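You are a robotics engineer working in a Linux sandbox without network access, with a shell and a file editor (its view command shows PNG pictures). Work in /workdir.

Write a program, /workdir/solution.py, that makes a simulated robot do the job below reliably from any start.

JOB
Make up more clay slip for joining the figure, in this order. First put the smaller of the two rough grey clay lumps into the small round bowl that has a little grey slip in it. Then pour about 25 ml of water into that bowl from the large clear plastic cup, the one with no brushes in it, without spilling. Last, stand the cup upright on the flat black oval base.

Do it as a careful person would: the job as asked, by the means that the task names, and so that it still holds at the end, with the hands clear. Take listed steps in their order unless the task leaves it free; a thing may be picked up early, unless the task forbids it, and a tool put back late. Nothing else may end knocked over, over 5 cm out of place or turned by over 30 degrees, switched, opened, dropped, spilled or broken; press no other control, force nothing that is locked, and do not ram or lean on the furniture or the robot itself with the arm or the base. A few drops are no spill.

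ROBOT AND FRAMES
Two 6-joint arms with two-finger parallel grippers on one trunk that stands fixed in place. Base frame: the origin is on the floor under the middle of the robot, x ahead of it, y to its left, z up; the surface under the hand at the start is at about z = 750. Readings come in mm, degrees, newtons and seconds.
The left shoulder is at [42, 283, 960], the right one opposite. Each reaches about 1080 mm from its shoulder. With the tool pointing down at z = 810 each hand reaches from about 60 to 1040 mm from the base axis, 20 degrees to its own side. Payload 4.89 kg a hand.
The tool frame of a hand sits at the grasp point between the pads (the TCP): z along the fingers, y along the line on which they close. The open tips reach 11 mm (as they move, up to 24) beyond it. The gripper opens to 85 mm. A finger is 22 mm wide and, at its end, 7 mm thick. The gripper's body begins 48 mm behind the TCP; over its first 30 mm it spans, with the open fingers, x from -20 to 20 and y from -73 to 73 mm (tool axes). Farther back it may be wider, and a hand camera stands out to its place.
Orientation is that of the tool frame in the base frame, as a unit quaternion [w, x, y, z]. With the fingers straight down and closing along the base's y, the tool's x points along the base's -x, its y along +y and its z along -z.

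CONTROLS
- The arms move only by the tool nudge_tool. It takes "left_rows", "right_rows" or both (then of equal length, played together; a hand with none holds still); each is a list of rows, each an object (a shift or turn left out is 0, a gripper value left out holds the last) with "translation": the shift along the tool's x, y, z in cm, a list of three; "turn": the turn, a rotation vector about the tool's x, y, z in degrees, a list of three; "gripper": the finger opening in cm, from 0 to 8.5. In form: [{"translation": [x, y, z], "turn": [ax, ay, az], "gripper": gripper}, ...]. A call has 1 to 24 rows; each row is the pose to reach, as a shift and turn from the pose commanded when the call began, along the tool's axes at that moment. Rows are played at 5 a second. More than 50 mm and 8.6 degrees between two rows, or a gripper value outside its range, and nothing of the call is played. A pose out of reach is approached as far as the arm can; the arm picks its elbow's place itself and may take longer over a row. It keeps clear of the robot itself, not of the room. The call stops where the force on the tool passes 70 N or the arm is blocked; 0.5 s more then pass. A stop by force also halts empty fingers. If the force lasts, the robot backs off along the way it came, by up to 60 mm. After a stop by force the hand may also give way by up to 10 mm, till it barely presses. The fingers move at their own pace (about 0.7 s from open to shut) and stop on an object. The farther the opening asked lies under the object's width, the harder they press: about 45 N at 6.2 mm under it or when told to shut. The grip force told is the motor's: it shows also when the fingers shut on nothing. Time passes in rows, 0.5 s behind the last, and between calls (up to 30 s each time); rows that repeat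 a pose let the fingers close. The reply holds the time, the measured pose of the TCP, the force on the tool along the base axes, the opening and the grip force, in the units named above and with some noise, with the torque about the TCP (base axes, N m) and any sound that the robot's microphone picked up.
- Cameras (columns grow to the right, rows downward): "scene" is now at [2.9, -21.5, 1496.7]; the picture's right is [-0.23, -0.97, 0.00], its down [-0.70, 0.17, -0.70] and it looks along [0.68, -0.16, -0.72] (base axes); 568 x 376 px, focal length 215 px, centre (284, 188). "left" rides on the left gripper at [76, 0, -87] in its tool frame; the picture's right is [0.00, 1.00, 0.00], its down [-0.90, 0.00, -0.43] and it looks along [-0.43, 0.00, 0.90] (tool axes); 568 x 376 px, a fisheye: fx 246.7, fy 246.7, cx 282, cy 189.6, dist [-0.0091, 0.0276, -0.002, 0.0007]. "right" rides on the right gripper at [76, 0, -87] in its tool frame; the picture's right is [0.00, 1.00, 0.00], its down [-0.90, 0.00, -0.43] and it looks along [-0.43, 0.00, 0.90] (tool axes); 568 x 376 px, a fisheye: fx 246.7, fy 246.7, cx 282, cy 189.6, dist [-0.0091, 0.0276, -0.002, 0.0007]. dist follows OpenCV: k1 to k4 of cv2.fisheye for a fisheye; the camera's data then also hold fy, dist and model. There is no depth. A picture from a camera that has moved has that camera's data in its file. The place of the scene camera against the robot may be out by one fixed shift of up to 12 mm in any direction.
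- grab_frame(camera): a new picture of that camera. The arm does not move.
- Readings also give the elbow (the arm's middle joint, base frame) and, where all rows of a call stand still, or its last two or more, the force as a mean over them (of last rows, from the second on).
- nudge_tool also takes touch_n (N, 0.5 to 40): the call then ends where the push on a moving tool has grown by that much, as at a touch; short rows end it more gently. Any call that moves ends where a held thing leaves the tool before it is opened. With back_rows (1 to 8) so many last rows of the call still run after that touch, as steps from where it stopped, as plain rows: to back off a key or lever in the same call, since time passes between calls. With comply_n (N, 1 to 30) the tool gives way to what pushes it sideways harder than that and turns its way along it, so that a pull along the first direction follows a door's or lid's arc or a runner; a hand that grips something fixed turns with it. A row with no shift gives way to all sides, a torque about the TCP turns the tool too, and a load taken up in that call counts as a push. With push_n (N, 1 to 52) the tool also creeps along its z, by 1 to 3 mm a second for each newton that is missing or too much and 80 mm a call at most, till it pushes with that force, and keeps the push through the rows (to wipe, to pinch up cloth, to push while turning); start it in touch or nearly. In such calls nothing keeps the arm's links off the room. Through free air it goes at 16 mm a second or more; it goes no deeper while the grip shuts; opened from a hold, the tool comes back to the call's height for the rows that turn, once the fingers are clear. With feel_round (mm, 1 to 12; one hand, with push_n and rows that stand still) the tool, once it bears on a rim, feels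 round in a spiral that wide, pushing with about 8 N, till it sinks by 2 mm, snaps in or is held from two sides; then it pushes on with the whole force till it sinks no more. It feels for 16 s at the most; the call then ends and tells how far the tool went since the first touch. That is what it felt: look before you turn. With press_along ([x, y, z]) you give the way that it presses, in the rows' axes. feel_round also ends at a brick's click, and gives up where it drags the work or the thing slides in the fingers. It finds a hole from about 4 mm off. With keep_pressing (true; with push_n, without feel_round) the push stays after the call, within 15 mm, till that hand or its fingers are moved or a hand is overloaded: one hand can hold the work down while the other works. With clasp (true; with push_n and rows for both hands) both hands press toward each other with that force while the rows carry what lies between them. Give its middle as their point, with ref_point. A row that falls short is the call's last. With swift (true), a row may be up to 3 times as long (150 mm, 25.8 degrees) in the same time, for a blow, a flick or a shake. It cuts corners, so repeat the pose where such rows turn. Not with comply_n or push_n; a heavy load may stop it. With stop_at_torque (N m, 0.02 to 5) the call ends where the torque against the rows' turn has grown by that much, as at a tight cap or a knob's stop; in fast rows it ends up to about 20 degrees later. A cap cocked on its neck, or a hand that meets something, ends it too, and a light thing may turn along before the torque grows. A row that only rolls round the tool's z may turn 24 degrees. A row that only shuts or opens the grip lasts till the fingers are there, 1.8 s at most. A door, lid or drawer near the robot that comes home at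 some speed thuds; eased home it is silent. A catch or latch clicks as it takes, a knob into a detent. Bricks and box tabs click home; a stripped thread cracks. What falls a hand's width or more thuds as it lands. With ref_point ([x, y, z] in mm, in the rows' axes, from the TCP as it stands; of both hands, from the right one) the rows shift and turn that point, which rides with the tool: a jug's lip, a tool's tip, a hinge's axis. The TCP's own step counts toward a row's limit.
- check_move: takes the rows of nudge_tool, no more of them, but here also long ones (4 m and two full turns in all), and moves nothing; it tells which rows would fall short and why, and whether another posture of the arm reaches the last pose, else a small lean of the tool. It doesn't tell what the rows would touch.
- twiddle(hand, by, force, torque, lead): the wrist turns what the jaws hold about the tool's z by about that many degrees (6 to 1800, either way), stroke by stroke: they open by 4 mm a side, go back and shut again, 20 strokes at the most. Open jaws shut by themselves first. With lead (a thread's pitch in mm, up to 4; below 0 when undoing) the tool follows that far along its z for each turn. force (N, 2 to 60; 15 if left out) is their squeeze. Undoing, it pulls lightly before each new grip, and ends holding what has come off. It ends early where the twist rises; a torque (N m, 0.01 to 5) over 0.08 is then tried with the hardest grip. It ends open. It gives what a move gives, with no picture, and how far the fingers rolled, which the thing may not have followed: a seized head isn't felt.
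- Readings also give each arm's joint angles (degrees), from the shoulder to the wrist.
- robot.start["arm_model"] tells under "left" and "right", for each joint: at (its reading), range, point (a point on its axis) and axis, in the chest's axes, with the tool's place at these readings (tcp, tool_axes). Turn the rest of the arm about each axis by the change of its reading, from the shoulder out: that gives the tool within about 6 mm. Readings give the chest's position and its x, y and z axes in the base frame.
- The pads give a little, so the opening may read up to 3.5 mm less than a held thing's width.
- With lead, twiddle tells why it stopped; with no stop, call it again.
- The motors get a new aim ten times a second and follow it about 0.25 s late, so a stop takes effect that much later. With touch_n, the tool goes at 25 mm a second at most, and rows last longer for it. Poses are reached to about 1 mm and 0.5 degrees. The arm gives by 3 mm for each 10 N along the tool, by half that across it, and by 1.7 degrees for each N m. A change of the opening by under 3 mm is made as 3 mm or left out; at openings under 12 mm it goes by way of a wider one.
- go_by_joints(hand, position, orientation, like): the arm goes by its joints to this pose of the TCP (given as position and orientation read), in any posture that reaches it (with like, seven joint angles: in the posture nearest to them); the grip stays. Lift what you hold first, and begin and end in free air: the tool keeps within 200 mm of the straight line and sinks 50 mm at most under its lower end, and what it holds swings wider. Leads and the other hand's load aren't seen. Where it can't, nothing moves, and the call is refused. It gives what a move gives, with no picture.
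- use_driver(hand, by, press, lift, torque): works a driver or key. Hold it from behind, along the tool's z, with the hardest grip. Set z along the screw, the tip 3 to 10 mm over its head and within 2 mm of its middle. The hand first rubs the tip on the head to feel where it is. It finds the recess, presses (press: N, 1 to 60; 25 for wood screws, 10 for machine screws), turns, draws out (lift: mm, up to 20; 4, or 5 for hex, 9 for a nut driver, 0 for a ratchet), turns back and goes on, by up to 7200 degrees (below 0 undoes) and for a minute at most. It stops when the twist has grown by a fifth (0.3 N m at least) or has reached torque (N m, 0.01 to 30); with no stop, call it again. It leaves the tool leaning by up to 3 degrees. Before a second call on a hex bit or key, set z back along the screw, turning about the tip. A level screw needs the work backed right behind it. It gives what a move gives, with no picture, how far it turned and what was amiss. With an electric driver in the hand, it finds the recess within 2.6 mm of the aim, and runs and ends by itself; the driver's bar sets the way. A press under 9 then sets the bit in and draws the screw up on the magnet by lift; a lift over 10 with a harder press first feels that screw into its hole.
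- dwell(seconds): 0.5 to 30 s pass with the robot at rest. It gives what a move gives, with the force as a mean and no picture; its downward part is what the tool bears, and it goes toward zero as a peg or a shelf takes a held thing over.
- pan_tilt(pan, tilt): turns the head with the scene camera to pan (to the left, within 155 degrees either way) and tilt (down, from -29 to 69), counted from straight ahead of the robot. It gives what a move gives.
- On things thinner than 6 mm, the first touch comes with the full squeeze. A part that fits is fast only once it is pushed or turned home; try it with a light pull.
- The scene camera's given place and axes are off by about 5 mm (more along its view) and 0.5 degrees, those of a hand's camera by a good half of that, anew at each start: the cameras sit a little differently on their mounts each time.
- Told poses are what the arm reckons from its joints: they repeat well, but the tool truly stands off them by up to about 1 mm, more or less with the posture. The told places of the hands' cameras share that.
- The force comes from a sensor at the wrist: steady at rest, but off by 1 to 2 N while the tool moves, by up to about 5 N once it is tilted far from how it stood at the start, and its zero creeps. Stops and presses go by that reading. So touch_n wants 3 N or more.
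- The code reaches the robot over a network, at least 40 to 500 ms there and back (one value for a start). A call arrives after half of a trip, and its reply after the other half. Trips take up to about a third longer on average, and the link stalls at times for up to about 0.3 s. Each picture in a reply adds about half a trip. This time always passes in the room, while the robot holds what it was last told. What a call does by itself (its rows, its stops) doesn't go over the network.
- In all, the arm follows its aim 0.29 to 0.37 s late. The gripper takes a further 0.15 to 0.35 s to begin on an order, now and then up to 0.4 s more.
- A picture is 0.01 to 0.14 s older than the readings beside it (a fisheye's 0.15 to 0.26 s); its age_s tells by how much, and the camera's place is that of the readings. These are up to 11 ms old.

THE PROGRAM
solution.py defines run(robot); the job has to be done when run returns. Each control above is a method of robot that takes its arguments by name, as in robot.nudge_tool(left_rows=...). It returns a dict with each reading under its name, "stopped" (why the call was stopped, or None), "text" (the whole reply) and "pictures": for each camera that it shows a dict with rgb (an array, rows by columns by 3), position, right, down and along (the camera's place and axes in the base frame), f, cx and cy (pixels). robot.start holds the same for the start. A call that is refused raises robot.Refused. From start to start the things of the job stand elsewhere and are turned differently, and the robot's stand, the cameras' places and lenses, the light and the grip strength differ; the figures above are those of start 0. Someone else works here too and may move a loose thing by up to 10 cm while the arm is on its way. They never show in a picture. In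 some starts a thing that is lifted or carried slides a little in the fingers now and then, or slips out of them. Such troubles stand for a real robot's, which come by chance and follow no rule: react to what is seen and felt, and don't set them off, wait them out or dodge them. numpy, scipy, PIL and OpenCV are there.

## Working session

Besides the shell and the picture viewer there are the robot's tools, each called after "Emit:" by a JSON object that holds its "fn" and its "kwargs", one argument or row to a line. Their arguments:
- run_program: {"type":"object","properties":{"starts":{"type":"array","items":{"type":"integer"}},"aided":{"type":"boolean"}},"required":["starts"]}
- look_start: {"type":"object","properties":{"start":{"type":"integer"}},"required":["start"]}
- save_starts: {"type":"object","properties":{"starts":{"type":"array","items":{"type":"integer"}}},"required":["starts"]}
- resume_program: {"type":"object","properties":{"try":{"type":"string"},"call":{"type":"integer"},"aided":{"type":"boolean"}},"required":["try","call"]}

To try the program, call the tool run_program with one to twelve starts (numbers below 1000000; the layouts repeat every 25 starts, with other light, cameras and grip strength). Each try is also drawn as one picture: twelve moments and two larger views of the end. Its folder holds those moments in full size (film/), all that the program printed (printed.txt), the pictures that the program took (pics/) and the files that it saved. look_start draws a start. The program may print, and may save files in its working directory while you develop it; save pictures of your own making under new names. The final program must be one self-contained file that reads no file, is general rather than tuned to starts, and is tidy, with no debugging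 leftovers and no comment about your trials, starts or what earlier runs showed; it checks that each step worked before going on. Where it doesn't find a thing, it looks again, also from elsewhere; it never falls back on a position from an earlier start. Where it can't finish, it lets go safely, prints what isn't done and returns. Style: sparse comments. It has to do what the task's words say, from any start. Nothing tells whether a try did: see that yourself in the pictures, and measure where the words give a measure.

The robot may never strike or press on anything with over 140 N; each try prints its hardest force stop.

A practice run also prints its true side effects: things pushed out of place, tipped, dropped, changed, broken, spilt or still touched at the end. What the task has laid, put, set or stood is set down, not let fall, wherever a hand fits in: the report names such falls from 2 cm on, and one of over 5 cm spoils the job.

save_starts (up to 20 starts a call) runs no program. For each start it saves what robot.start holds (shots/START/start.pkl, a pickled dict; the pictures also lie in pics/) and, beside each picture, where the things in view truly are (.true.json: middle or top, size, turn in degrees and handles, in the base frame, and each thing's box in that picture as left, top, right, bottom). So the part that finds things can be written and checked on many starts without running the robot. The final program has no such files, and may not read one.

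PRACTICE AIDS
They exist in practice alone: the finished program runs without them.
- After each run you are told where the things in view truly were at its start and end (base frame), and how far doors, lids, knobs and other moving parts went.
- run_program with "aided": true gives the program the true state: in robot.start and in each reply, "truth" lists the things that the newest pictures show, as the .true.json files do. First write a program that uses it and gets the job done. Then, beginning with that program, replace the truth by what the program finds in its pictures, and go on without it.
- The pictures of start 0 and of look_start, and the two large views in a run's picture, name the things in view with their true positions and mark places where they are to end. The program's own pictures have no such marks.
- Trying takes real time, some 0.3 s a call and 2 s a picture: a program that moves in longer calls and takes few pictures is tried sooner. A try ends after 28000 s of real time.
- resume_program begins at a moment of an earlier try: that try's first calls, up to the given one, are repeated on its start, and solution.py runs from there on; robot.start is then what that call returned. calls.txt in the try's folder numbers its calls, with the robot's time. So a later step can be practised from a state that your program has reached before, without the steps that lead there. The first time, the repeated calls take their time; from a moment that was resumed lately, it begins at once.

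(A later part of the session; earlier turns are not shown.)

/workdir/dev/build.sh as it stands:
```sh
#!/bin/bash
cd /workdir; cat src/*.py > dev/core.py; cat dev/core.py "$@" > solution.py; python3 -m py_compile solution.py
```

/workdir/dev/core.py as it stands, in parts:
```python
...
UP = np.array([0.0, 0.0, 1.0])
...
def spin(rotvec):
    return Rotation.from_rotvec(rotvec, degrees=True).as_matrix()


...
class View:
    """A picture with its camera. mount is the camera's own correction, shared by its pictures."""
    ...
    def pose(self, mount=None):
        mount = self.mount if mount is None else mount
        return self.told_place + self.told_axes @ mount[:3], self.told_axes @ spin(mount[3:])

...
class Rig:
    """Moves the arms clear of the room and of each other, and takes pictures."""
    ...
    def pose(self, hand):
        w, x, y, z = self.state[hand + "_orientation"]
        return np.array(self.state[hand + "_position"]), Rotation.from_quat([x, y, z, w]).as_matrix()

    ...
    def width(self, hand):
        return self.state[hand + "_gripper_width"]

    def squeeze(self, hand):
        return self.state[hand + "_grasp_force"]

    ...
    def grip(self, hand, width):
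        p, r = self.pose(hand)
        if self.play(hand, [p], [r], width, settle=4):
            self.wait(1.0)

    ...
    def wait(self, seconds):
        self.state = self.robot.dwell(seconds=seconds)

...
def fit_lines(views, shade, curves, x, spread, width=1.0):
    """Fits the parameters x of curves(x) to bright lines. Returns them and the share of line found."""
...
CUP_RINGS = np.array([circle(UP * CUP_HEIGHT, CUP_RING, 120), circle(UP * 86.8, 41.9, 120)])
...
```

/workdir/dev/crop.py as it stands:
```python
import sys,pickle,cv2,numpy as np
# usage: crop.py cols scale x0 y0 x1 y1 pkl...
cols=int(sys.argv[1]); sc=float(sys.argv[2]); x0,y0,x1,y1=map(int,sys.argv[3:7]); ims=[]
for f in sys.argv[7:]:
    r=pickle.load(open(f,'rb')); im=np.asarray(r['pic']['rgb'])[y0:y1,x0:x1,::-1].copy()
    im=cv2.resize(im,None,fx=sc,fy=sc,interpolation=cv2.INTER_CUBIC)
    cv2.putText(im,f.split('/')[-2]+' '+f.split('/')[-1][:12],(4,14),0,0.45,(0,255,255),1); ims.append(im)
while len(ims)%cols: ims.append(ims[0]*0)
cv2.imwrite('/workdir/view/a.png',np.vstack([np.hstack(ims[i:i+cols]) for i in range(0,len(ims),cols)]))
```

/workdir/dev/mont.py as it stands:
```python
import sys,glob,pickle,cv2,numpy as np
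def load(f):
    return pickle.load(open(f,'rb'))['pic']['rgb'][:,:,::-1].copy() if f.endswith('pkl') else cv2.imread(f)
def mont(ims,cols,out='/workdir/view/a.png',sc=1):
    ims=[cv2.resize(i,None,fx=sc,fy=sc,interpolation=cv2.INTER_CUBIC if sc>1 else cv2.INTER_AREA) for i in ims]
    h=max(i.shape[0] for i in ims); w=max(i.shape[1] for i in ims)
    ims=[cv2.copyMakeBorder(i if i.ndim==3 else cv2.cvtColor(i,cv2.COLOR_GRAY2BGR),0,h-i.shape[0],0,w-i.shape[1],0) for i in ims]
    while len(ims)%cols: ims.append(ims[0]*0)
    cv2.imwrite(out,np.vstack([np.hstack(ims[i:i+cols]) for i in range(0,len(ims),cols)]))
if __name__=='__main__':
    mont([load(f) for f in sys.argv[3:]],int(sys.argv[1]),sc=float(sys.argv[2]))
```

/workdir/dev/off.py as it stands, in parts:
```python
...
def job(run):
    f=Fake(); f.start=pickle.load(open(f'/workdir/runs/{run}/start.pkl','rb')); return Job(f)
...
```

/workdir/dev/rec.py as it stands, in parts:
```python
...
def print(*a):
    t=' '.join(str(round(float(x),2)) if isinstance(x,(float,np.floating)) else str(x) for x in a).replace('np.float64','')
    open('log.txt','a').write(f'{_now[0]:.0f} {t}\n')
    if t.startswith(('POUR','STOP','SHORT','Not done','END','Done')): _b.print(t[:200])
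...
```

Emit:
{"fn": "resume_program", "kwargs": {
  "try": "014_start2",
  "call": 72
}}

```text
start 2: the program ran to its end; ended at 243 s after 51 calls; force stops 0; side effects: none; picture: runs/019_start2/film.png
truly, at the start (base frame, mm): small clay lump middle [632.0, 72.0, 820.0]; slip bowl middle [593.0, 277.0, 770.0], turned -90.0 degrees; clear water cup middle [780.0, -148.0, 804.0], turned -142.0 degrees; black oval base middle [344.0, -139.0, 754.0], turned 43.0 degrees; spray button middle [635.0, -141.0, 876.0], slid to -0.0 (shut 0.0, open 6.0); big clay lump middle [702.0, 157.0, 821.0]; clay-crusted tub middle [600.0, 426.0, 812.0], turned -50.0 degrees; blue paint tube middle [648.0, 322.0, 761.0], turned -36.0 degrees; turntable plate middle [686.0, 115.0, 804.0], turned to -0.0 degrees (shut 0.0, open 360.0); pink-tipped stick middle [666.0, 263.0, 754.0], turned -31.0 degrees; grey wooden stick middle [675.0, 272.0, 754.0], turned -26.0 degrees; small spray bottle middle [635.0, -141.0, 807.0], turned -90.0 degrees; cream plastic smoother middle [572.0, 340.0, 751.0], turned -6.0 degrees; blue ball tool middle [646.0, 379.0, 756.0], turned 176.0 degrees; lid middle [657.0, 414.0, 764.0], turned -16.0 degrees; lid middle [745.0, 354.0, 764.0], turned -150.0 degrees
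truly, at the end (base frame, mm): small clay lump middle [592.0, 277.0, 764.0]; slip bowl middle [593.0, 277.0, 770.0], turned -90.0 degrees; clear water cup middle [780.0, -147.0, 804.0], turned -142.0 degrees; black oval base middle [344.0, -139.0, 754.0], turned 43.0 degrees; lid middle [855.0, -122.0, 822.0], turned -162.0 degrees; small varnish bottle middle [855.0, -122.0, 788.0], turned -162.0 degrees; white pen middle [852.0, -154.0, 754.0], turned -51.0 degrees; blue hook tool middle [691.0, -56.0, 754.0], turned -127.0 degrees; small spray bottle middle [635.0, -141.0, 807.0], turned -90.0 degrees; fine pale blue brush middle [895.0, -87.0, 757.0], turned -74.0 degrees; blue paint tube middle [648.0, 322.0, 761.0], turned -36.0 degrees; grey tissue middle [652.0, -243.0, 750.0], its own corners [[543.0, -272.0, 750.0], [597.0, -342.0, 750.0], [761.0, -213.0, 750.0], [706.0, -144.0, 750.0]], 100% lying open; paint-stained tissue middle [638.0, -228.0, 751.0], its own corners [[538.0, -237.0, 750.0], [573.0, -305.0, 751.0], [739.0, -219.0, 751.0], [704.0, -152.0, 751.0]], 100% lying open; grey wooden stick middle [675.0, 272.0, 754.0], turned -26.0 degrees; pink-tipped stick middle [666.0, 263.0, 754.0], turned -31.0 degrees; big clay lump middle [702.0, 157.0, 821.0]
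truly, parts that move: spray button slides from 0 (shut) to 6 (open) mm: -0 at the start, -0 to -0 on the way, -0 at the end; turntable plate turns from 0 (shut) to 360 (open) degrees: -0 at the start, -0 to -0 on the way, -0 at the end
END 74.2 [78.0, (75.1, 4.1, False), (75.1, 4.4), (75.1, 3.4)] [-2.1, -3.5, -0.9]
END 74.2 [78.0, (75.1, 3.9, False), (75.1, 3.7), (75.1, 4.0)] [-2.0, -3.3, -0.6]
END 74.2 [78.0, (75.1, 3.8, False), (75.1, 3.9), (75.1, 4.3)] [-2.0, -2.9, -1.1]
END 73.3 [76.7, (74.4, 6.6, False), (74.4, 6.3), (74.4, 6.2)] [-1.7, -2.9, -1.0]
END 73.3 [77.2, (73.3, 0.0, False), (73.6, 1.2), (73.6, 1.5)] [-1.7, -1.9, -2.2]
END 73.3 [76.4, (73.6, 1.4, False), (73.6, 1.2), (73.6, 0.8)] [-1.6, -2.3, -1.2]
END 73.3 [76.7, (74.1, 0.6, False), (74.1, 0.6), (74.1, 0.8)] [-1.2, -2.5, -1.3]
END 73.3 [84.8, (74.1, 0.2, False), (74.1, 0.6), (74.1, 0.3)] [-1.5, -2.4, -1.4]
END 73.3 [85.3, (74.1, 0.1, False), (74.1, 0.0), (74.1, 0.1)] [-1.6, -2.5, -1.5]
END 73.3 [85.3, (73.6, 1.4, False), (73.6, 2.0), (73.6, 1.7)] [-1.4, -2.3, -1.7]
```

```bash
cd /workdir; cat > dev/e8.py <<'E'
def bare(robot):
    rig=Rig.__new__(Rig); rig.robot=robot; rig.state=robot.start; rig.make_way=lambda *a:None
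    return rig
def run(robot):
    rig=bare(robot); h='right'
    def tr(tag):
        o=robot.grab_frame(camera='right'); _pk.dump(dict(pic=o['pictures']['right']),open(f'w_{tag}.pkl','wb'))
        t=[t for t in o['truth'] if 'water cup' in t['name']][0]
        return {k:v for k,v in t.items() if k!='name'}
    print(tr('a'))
    for i,w in enumerate((74.2,73.3,73.3,72.3,72.3,71.3,71.3,70.3,70.3)):
        rig.grip(h,82); rig.grip(h,w+3.3); rig.grip(h,w); a=(rig.width(h),rig.squeeze(h)); rig.wait(2)
        t=tr(i); print('END',w,a,rig.width(h),rig.squeeze(h),t['centre'],t.get('size'),t.get('turn'),rig.pose(h)[0])
    rig.grip(h,85); print(tr('z'))
E
bash dev/build.sh dev/rec.py dev/e8.py
```

```text
(no output)
```

Emit:
{"fn": "resume_program", "kwargs": {
  "try": "014_start2",
  "call": 72,
  "aided": true
}}

```text
start 2: the program ran to its end; ended at 220 s after 52 calls; force stops 0; side effects: none; picture: runs/020_start2/film.png
truly, at the start (base frame, mm): small clay lump middle [632.0, 72.0, 820.0]; slip bowl middle [593.0, 277.0, 770.0], turned -90.0 degrees; clear water cup middle [780.0, -148.0, 804.0], turned -142.0 degrees; black oval base middle [344.0, -139.0, 754.0], turned 43.0 degrees; spray button middle [635.0, -141.0, 876.0], slid to -0.0 (shut 0.0, open 6.0); big clay lump middle [702.0, 157.0, 821.0]; clay-crusted tub middle [600.0, 426.0, 812.0], turned -50.0 degrees; blue paint tube middle [648.0, 322.0, 761.0], turned -36.0 degrees; turntable plate middle [686.0, 115.0, 804.0], turned to -0.0 degrees (shut 0.0, open 360.0); pink-tipped stick middle [666.0, 263.0, 754.0], turned -31.0 degrees; grey wooden stick middle [675.0, 272.0, 754.0], turned -26.0 degrees; small spray bottle middle [635.0, -141.0, 807.0],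 turned -90.0 degrees; cream plastic smoother middle [572.0, 340.0, 751.0], turned -6.0 degrees; blue ball tool middle [646.0, 379.0, 756.0], turned 176.0 degrees; lid middle [657.0, 414.0, 764.0], turned -16.0 degrees; lid middle [745.0, 354.0, 764.0], turned -150.0 degrees
truly, at the end (base frame, mm): small clay lump middle [592.0, 277.0, 764.0]; slip bowl middle [593.0, 277.0, 770.0], turned -90.0 degrees; clear water cup middle [781.0, -145.0, 804.0], turned -141.0 degrees; black oval base middle [344.0, -139.0, 754.0], turned 43.0 degrees; lid middle [855.0, -122.0, 822.0], turned -162.0 degrees; small varnish bottle middle [855.0, -122.0, 788.0], turned -162.0 degrees; white pen middle [852.0, -154.0, 754.0], turned -51.0 degrees; blue hook tool middle [691.0, -56.0, 754.0], turned -127.0 degrees; small spray bottle middle [635.0, -141.0, 807.0], turned -90.0 degrees; fine pale blue brush middle [895.0, -87.0, 757.0], turned -74.0 degrees; grey tissue middle [652.0, -243.0, 750.0], its own corners [[543.0, -272.0, 750.0], [597.0, -342.0, 750.0], [761.0, -213.0, 750.0], [706.0, -144.0, 750.0]], 100% lying open; blue paint tube middle [648.0, 322.0, 761.0], turned -36.0 degrees; paint-stained tissue middle [638.0, -228.0, 751.0], its own corners [[538.0, -237.0, 750.0], [573.0, -305.0, 751.0], [739.0, -219.0, 751.0], [704.0, -152.0, 751.0]], 100% lying open; grey wooden stick middle [675.0, 272.0, 754.0], turned -26.0 degrees; pink-tipped stick middle [666.0, 263.0, 754.0], turned -31.0 degrees; big clay lump middle [702.0, 157.0, 821.0]
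truly, parts that move: spray button slides from 0 (shut) to 6 (open) mm: -0 at the start, -0 to -0 on the way, -0 at the end; turntable plate turns from 0 (shut) to 360 (open) degrees: -0 at the start, -0 to -0 on the way, -0 at the end
END 74.2 (75.1, 4.1) 75.1 3.8 [780.0, -147.0, 804.0] [93.0, 91.0, 109.0] None [ 775.9 -150.1  809.3]
END 73.3 (74.9, 6.3) 74.9 5.9 [780.0, -147.0, 804.0] [93.0, 91.0, 109.0] None [ 775.8 -150.2  809.6]
END 73.3 (73.6, 1.1) 73.6 0.2 [781.0, -146.0, 804.0] [93.0, 91.0, 109.0] None [ 775.4 -150.8  809.3]
END 72.3 (72.8, 0.6) 72.8 0.8 [781.0, -146.0, 804.0] [93.0, 91.0, 109.0] None [ 774.9 -151.1  809.4]
END 72.3 (73.3, 0.6) 73.3 0.3 [781.0, -146.0, 804.0] [93.0, 91.0, 109.0] None [ 774.9 -151.1  809.4]
END 71.3 (72.0, 1.8) 72.0 1.6 [781.0, -146.0, 804.0] [93.0, 91.0, 109.0] None [ 774.6 -151.1  809.4]
END 71.3 (72.0, 1.4) 72.0 1.3 [781.0, -146.0, 804.0] [93.0, 91.0, 109.0] None [ 774.6 -151.2  809.4]
END 70.3 (70.7, 3.6) 70.7 3.0 [781.0, -145.0, 804.0] [93.0, 91.0, 109.0] None [ 774.1 -150.5  809.1]
END 70.3 (71.2, 1.9) 71.2 2.2 [781.0, -145.0, 804.0] [93.0, 91.0, 109.0] None [ 774.1 -150.6  809.1]
```

```bash
cd /workdir; python3 dev/crop.py 2 1.8 80 130 490 376 runs/020_start2/w_a.pkl runs/020_start2/w_1.pkl runs/020_start2/w_7.pkl runs/020_start2/w_z.pkl; grep -m1 "centre" runs/020_start2/log.txt | cut -c1-500
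```

```text
0 {'centre': [780.0, -148.0, 804.0], 'size': [93.0, 91.0, 109.0], 'yaw': -142.0, 'tilt': 0, 'foot_top_z': [750.0, 859.0]}
```

View /workdir/view/a.png

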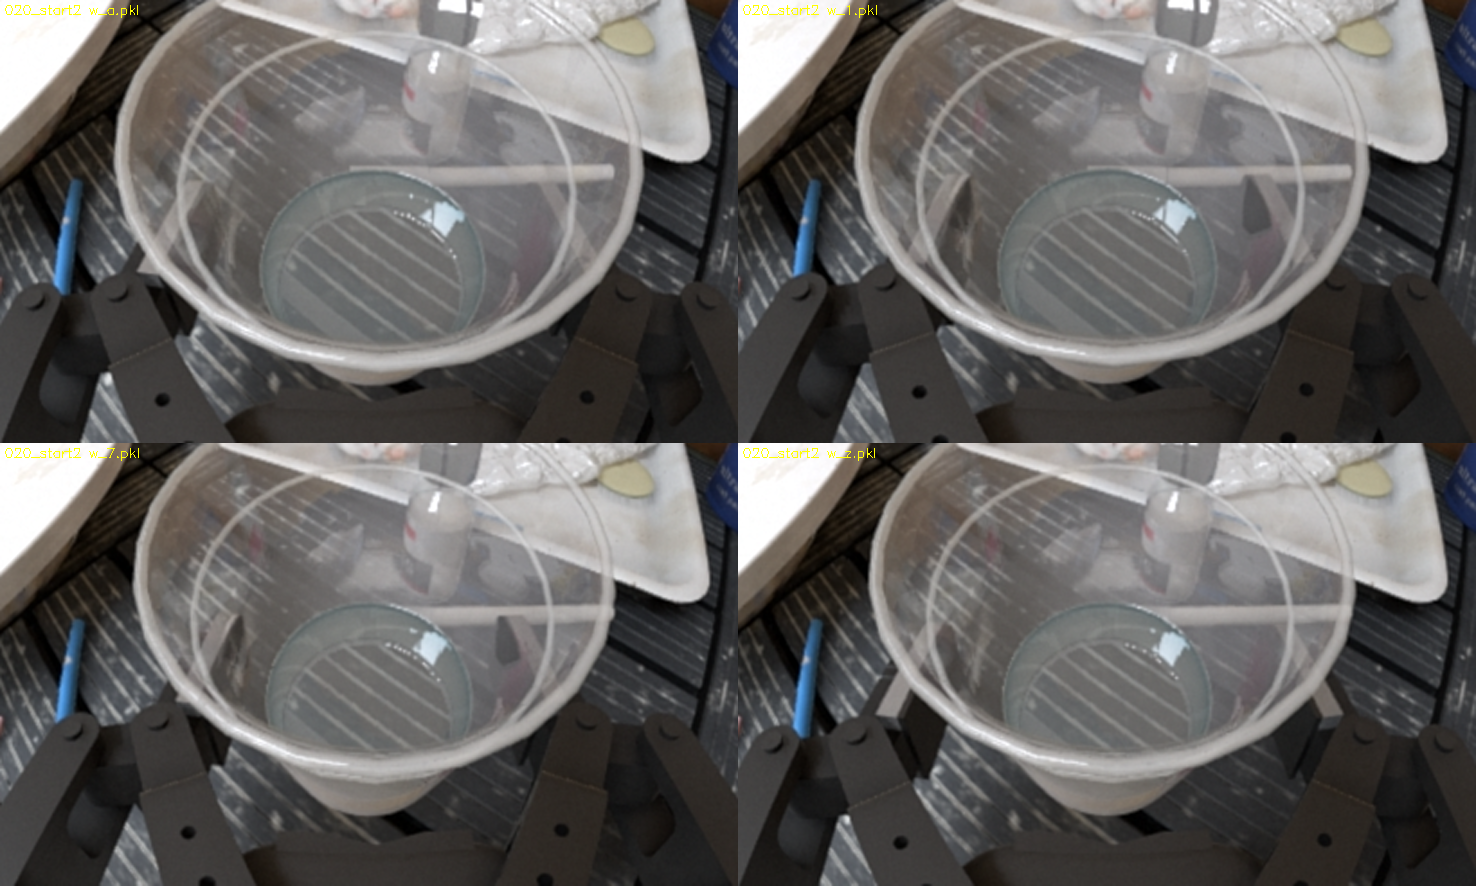

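```bash
cd /workdir/dev; cat > t19.py <<'E'
from off import *
j=job('014_start2'); m,cup=pickle.load(open(f'm_011_start2.pkl','rb'))
foot=np.array([780,-147.,750]); B=spin(UP*39)
for t in 'a012345678z':
    pic=pickle.load(open(f'../runs/020_start2/w_{t}.pkl','rb'))['pic']
    v=View(pic,m['right'],np.zeros((0,3)),np.zeros(0))
    def curves(x): return foot+(CUP_RINGS*[1+x[2]/45,1+x[3]/45,1]+[x[0],x[1],x[4]])@B.T
    x=np.zeros(5)
    for k in range(3): x,s=fit_lines([v],lambda v:v.light,curves,x,[2,2,1.5,1.5,0.05],2)
    print(t,x,round(s,2),(v.told_place-foot)@B)
E
python3 t19.py
```

```text
a [-0.07  0.16  0.55  0.52  0.01] 0.98 [-58.73   2.   160.9 ]
0 [ 0.35  1.17  0.48 -0.14  0.01] 0.98 [-58.87   1.99 161.  ]
1 [ 0.55  1.23  0.55 -0.45  0.01] 0.98 [-59.09   2.04 161.3 ]
2 [ 1.09  1.28  0.53 -0.98  0.01] 0.96 [-59.82   2.24 161.  ]
3 [ 1.53  1.44  0.42 -1.42  0.  ] 0.95 [-60.38   2.19 161.1 ]
4 [ 1.44  1.42  0.37 -1.35  0.01] 0.97 [-60.38   2.19 161.  ]
5 [ 2.15  1.31  0.37 -2.1   0.  ] 0.95 [-60.52   2.17 161.  ]
6 [ 2.02  1.34  0.24 -1.98  0.  ] 0.95 [-60.6    2.23 161.  ]
7 [ 2.69  2.04  0.27 -2.85 -0.  ] 0.95 [-60.53   2.95 160.6 ]
8 [ 2.9   2.09  0.32 -2.6   0.  ] 0.94 [-60.53   2.95 160.7 ]
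z [ 2.91  2.06  0.31 -2.22  0.01] 0.95 [-60.53   2.95 160.7 ]
```

```bash
cd /workdir
cat > dev/bare.py <<'E'
def bare(robot):
    rig=Rig.__new__(Rig); rig.robot=robot; rig.state=robot.start; rig.make_way=lambda *a:None
    return rig
MOUNT=np.array([-1.22,-1.94,1.73,-0.31,-0.03,-0.25])
def oval(robot):
    v=View(robot.grab_frame(camera='right')['pictures']['right'],MOUNT,np.zeros((0,3)),np.zeros(0))
    foot=np.array([780,-147.,750]); B=spin(UP*39)
    def curves(x): return foot+(CUP_RINGS*[1+x[2]/45,1+x[3]/45,1]+[x[0],x[1],x[4]])@B.T
    x=np.zeros(5)
    for k in range(2): x,s=fit_lines([v],lambda v:v.light,curves,x,[2,2,1.5,1.5,0.05],2)
    return round(float(76.4+2*(x[3]-0.52)*38.2/45.6),1)
E
cat > dev/e8.py <<'E'
def run(robot):
    rig=bare(robot); h='right'; W=76.4
    def g(w):
        rig.grip(h,w); return (round(w,1),rig.width(h),rig.squeeze(h),oval(robot))
    for i in range(6):
        rig.grip(h,W+3.3-0.6); o=[g(W-0.6),g(W-3.7)]; rig.wait(3); o.append(rig.squeeze(h)); o.append(g(W+0.5)); o.append(g(84)[3]); W=o[-1]
        print('END',o)
E
bash dev/build.sh dev/rec.py dev/bare.py dev/e8.py
```

```text
(no output)
```

Emit:
{"fn": "resume_program", "kwargs": {
  "try": "014_start2",
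  "call": 72
}}

```text
start 2: the program ran to its end; ended at 227 s after 65 calls; force stops 0; side effects: water cup broken; picture: runs/021_start2/film.png
truly, at the start (base frame, mm): small clay lump middle [632.0, 72.0, 820.0]; slip bowl middle [593.0, 277.0, 770.0], turned -90.0 degrees; clear water cup middle [780.0, -148.0, 804.0], turned -142.0 degrees; black oval base middle [344.0, -139.0, 754.0], turned 43.0 degrees; spray button middle [635.0, -141.0, 876.0], slid to -0.0 (shut 0.0, open 6.0); big clay lump middle [702.0, 157.0, 821.0]; clay-crusted tub middle [600.0, 426.0, 812.0], turned -50.0 degrees; blue paint tube middle [648.0, 322.0, 761.0], turned -36.0 degrees; turntable plate middle [686.0, 115.0, 804.0], turned to -0.0 degrees (shut 0.0, open 360.0); pink-tipped stick middle [666.0, 263.0, 754.0], turned -31.0 degrees; grey wooden stick middle [675.0, 272.0, 754.0], turned -26.0 degrees; small spray bottle middle [635.0, -141.0, 807.0], turned -90.0 degrees; cream plastic smoother middle [572.0, 340.0, 751.0], turned -6.0 degrees; blue ball tool middle [646.0, 379.0, 756.0], turned 176.0 degrees; lid middle [657.0, 414.0, 764.0], turned -16.0 degrees; lid middle [745.0, 354.0, 764.0], turned -150.0 degrees
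truly, at the end (base frame, mm): small clay lump middle [592.0, 277.0, 764.0]; slip bowl middle [593.0, 277.0, 770.0], turned -90.0 degrees; clear water cup middle [781.0, -145.0, 804.0], turned -141.0 degrees; black oval base middle [344.0, -139.0, 754.0], turned 43.0 degrees; lid middle [855.0, -122.0, 822.0], turned -162.0 degrees; small varnish bottle middle [855.0, -122.0, 788.0], turned -162.0 degrees; white pen middle [852.0, -154.0, 754.0], turned -51.0 degrees; blue hook tool middle [691.0, -56.0, 754.0], turned -127.0 degrees; small spray bottle middle [635.0, -141.0, 807.0], turned -90.0 degrees; fine pale blue brush middle [895.0, -87.0, 757.0], turned -74.0 degrees; grey tissue middle [652.0, -243.0, 750.0], its own corners [[543.0, -272.0, 750.0], [597.0, -342.0, 750.0], [761.0, -213.0, 750.0], [706.0, -144.0, 750.0]], 100% lying open; blue paint tube middle [648.0, 322.0, 761.0], turned -36.0 degrees; paint-stained tissue middle [638.0, -228.0, 751.0], its own corners [[538.0, -237.0, 750.0], [573.0, -305.0, 751.0], [739.0, -219.0, 751.0], [704.0, -152.0, 751.0]], 100% lying open; grey wooden stick middle [675.0, 272.0, 754.0], turned -26.0 degrees; pink-tipped stick middle [666.0, 263.0, 754.0], turned -31.0 degrees; big clay lump middle [702.0, 157.0, 821.0]
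truly, parts that move: spray button slides from 0 (shut) to 6 (open) mm: -0 at the start, -0 to -0 on the way, -0 at the end; turntable plate turns from 0 (shut) to 360 (open) degrees: -0 at the start, -0 to -0 on the way, -0 at the end
END [(75.8, 76.4, 0.6, 76.5), (72.7, 73.3, 1.8, 73.3), 0.8, (76.9, 77.2, 0.1, 73.7), 73.6]
END [(73.0, 73.6, 0.5, 73.2), (69.9, 70.7, 1.1, 70.9), 1.1, (74.1, 74.9, 0.2, 71.3), 71.3]
END [(70.7, 71.2, 1.0, 71.2), (67.6, 68.9, 3.5, 68.6), 3.2, (71.8, 72.3, 0.0, 69.7), 69.7]
END [(69.1, 69.7, 0.3, 69.7), (66.0, 67.1, 4.9, 67.3), 4.2, (70.2, 70.7, 0.1, 68.4), 68.4]
END [(67.8, 68.1, 0.6, 68.2), (64.7, 66.3, 6.9, 66.7), 6.8, (68.9, 69.2, 0.0, 68.5), 68.6]
END [(68.0, 68.4, 0.0, 68.4), (64.9, 66.3, 4.9, 66.5), 4.5, (69.1, 68.9, 0.1, 67.8), 67.8]
```

```bash
cd /workdir; cat > dev/e8.py <<'E'
def run(robot):
    rig=bare(robot); h='right'; W=76.4; o=[]
    for i in range(16):
        a=(3.3,6,10)[i%3]
        rig.grip(h,min(W-2+a,85)); rig.grip(h,W-2.0); rig.wait(0.6); f=rig.squeeze(h); w=rig.width(h); rig.grip(h,85); n=oval(robot)
        o.append((a,w,f,n)); W=min(W,n+0.2)
        if W<70.5: break
    for k in range(0,len(o),4): print('END',o[k:k+4])
E
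bash dev/build.sh dev/rec.py dev/bare.py dev/e8.py
```

```text
(no output)
```

Emit:
{"fn": "resume_program", "kwargs": {
  "try": "014_start2",
  "call": 72
}}

```text
start 2: the program ran to its end; ended at 257 s after 83 calls; force stops 0; side effects: none; picture: runs/022_start2/film.png
truly, at the start (base frame, mm): small clay lump middle [632.0, 72.0, 820.0]; slip bowl middle [593.0, 277.0, 770.0], turned -90.0 degrees; clear water cup middle [780.0, -148.0, 804.0], turned -142.0 degrees; black oval base middle [344.0, -139.0, 754.0], turned 43.0 degrees; spray button middle [635.0, -141.0, 876.0], slid to -0.0 (shut 0.0, open 6.0); big clay lump middle [702.0, 157.0, 821.0]; clay-crusted tub middle [600.0, 426.0, 812.0], turned -50.0 degrees; blue paint tube middle [648.0, 322.0, 761.0], turned -36.0 degrees; turntable plate middle [686.0, 115.0, 804.0], turned to -0.0 degrees (shut 0.0, open 360.0); pink-tipped stick middle [666.0, 263.0, 754.0], turned -31.0 degrees; grey wooden stick middle [675.0, 272.0, 754.0], turned -26.0 degrees; small spray bottle middle [635.0, -141.0, 807.0], turned -90.0 degrees; cream plastic smoother middle [572.0, 340.0, 751.0], turned -6.0 degrees; blue ball tool middle [646.0, 379.0, 756.0], turned 176.0 degrees; lid middle [657.0, 414.0, 764.0], turned -16.0 degrees; lid middle [745.0, 354.0, 764.0], turned -150.0 degrees
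truly, at the end (base frame, mm): small clay lump middle [592.0, 277.0, 764.0]; slip bowl middle [593.0, 277.0, 770.0], turned -90.0 degrees; clear water cup middle [784.0, -143.0, 804.0], turned -142.0 degrees; black oval base middle [344.0, -139.0, 754.0], turned 43.0 degrees; lid middle [855.0, -122.0, 822.0], turned -162.0 degrees; small varnish bottle middle [855.0, -122.0, 788.0], turned -162.0 degrees; white pen middle [852.0, -154.0, 754.0], turned -51.0 degrees; blue hook tool middle [691.0, -56.0, 754.0], turned -127.0 degrees; small spray bottle middle [635.0, -141.0, 807.0], turned -90.0 degrees; fine pale blue brush middle [895.0, -87.0, 757.0], turned -74.0 degrees; blue paint tube middle [648.0, 322.0, 761.0], turned -36.0 degrees; grey tissue middle [652.0, -243.0, 750.0], its own corners [[543.0, -272.0, 750.0], [597.0, -342.0, 750.0], [761.0, -213.0, 750.0], [706.0, -144.0, 750.0]], 100% lying open; paint-stained tissue middle [638.0, -228.0, 751.0], its own corners [[538.0, -237.0, 750.0], [573.0, -305.0, 751.0], [739.0, -219.0, 751.0], [704.0, -152.0, 751.0]], 100% lying open; grey wooden stick middle [675.0, 272.0, 754.0], turned -26.0 degrees; pink-tipped stick middle [666.0, 263.0, 754.0], turned -31.0 degrees; big clay lump middle [702.0, 157.0, 821.0]
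truly, parts that move: spray button slides from 0 (shut) to 6 (open) mm: -0 at the start, -0 to -0 on the way, -0 at the end; turntable plate turns from 0 (shut) to 360 (open) degrees: -0 at the start, -0 to -0 on the way, -0 at the end
END [(3.3, 75.1, 3.5, 76.5), (6, 74.9, 0.0, 74.7), (10, 72.8, 6.7, 74.7), (3.3, 73.3, 5.9, 74.8)]
END [(6, 72.8, 5.9, 74.8), (10, 72.8, 5.7, 74.7), (3.3, 72.8, 6.1, 74.6), (6, 73.3, 2.0, 73.7)]
END [(10, 72.8, 2.4, 73.7), (3.3, 71.5, 6.0, 73.7), (6, 72.0, 6.0, 73.6), (10, 72.0, 5.5, 73.6)]
END [(3.3, 72.0, 6.3, 73.6), (6, 71.5, 6.3, 73.5), (10, 72.0, 1.6, 72.6), (3.3, 70.7, 5.7, 72.6)]
```

```bash
cd /workdir; ls; wc -l src/*.py dev/*.py
```

```text
__pycache__
dev
pics
runs
shots
solution.py
src
start0
view
   168 src/10_base.py
   174 src/20_room.py
   280 src/30_arm.py
   204 src/40_find.py
    97 src/45_cup.py
   528 src/50_job.py
    11 dev/bare.py
    45 dev/base.py
  1451 dev/core.py
     9 dev/crop.py
    28 dev/e1.py
    28 dev/e2.py
    42 dev/e3.py
    29 dev/e4.py
    20 dev/e5.py
     3 dev/e6.py
     8 dev/e7.py
     8 dev/e8.py
    24 dev/geo.py
    29 dev/kin.py
    11 dev/mont.py
    37 dev/off.py
     9 dev/pk.py
    26 dev/rec.py
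    13 dev/t1.py
    22 dev/t10.py
    15 dev/t11.py
     7 dev/t12.py
    12 dev/t13.py
    15 dev/t14.py
    12 dev/t15.py
     9 dev/t16.py
    14 dev/t17.py
    16 dev/t18.py
    10 dev/t19.py
    22 dev/t2.py
    11 dev/t3.py
    15 dev/t4.py
    12 dev/t5.py
    21 dev/t6.py
    20 dev/t7.py
    17 dev/t8.py
    15 dev/t9.py
    19 dev/tab.py
  3566 total
```

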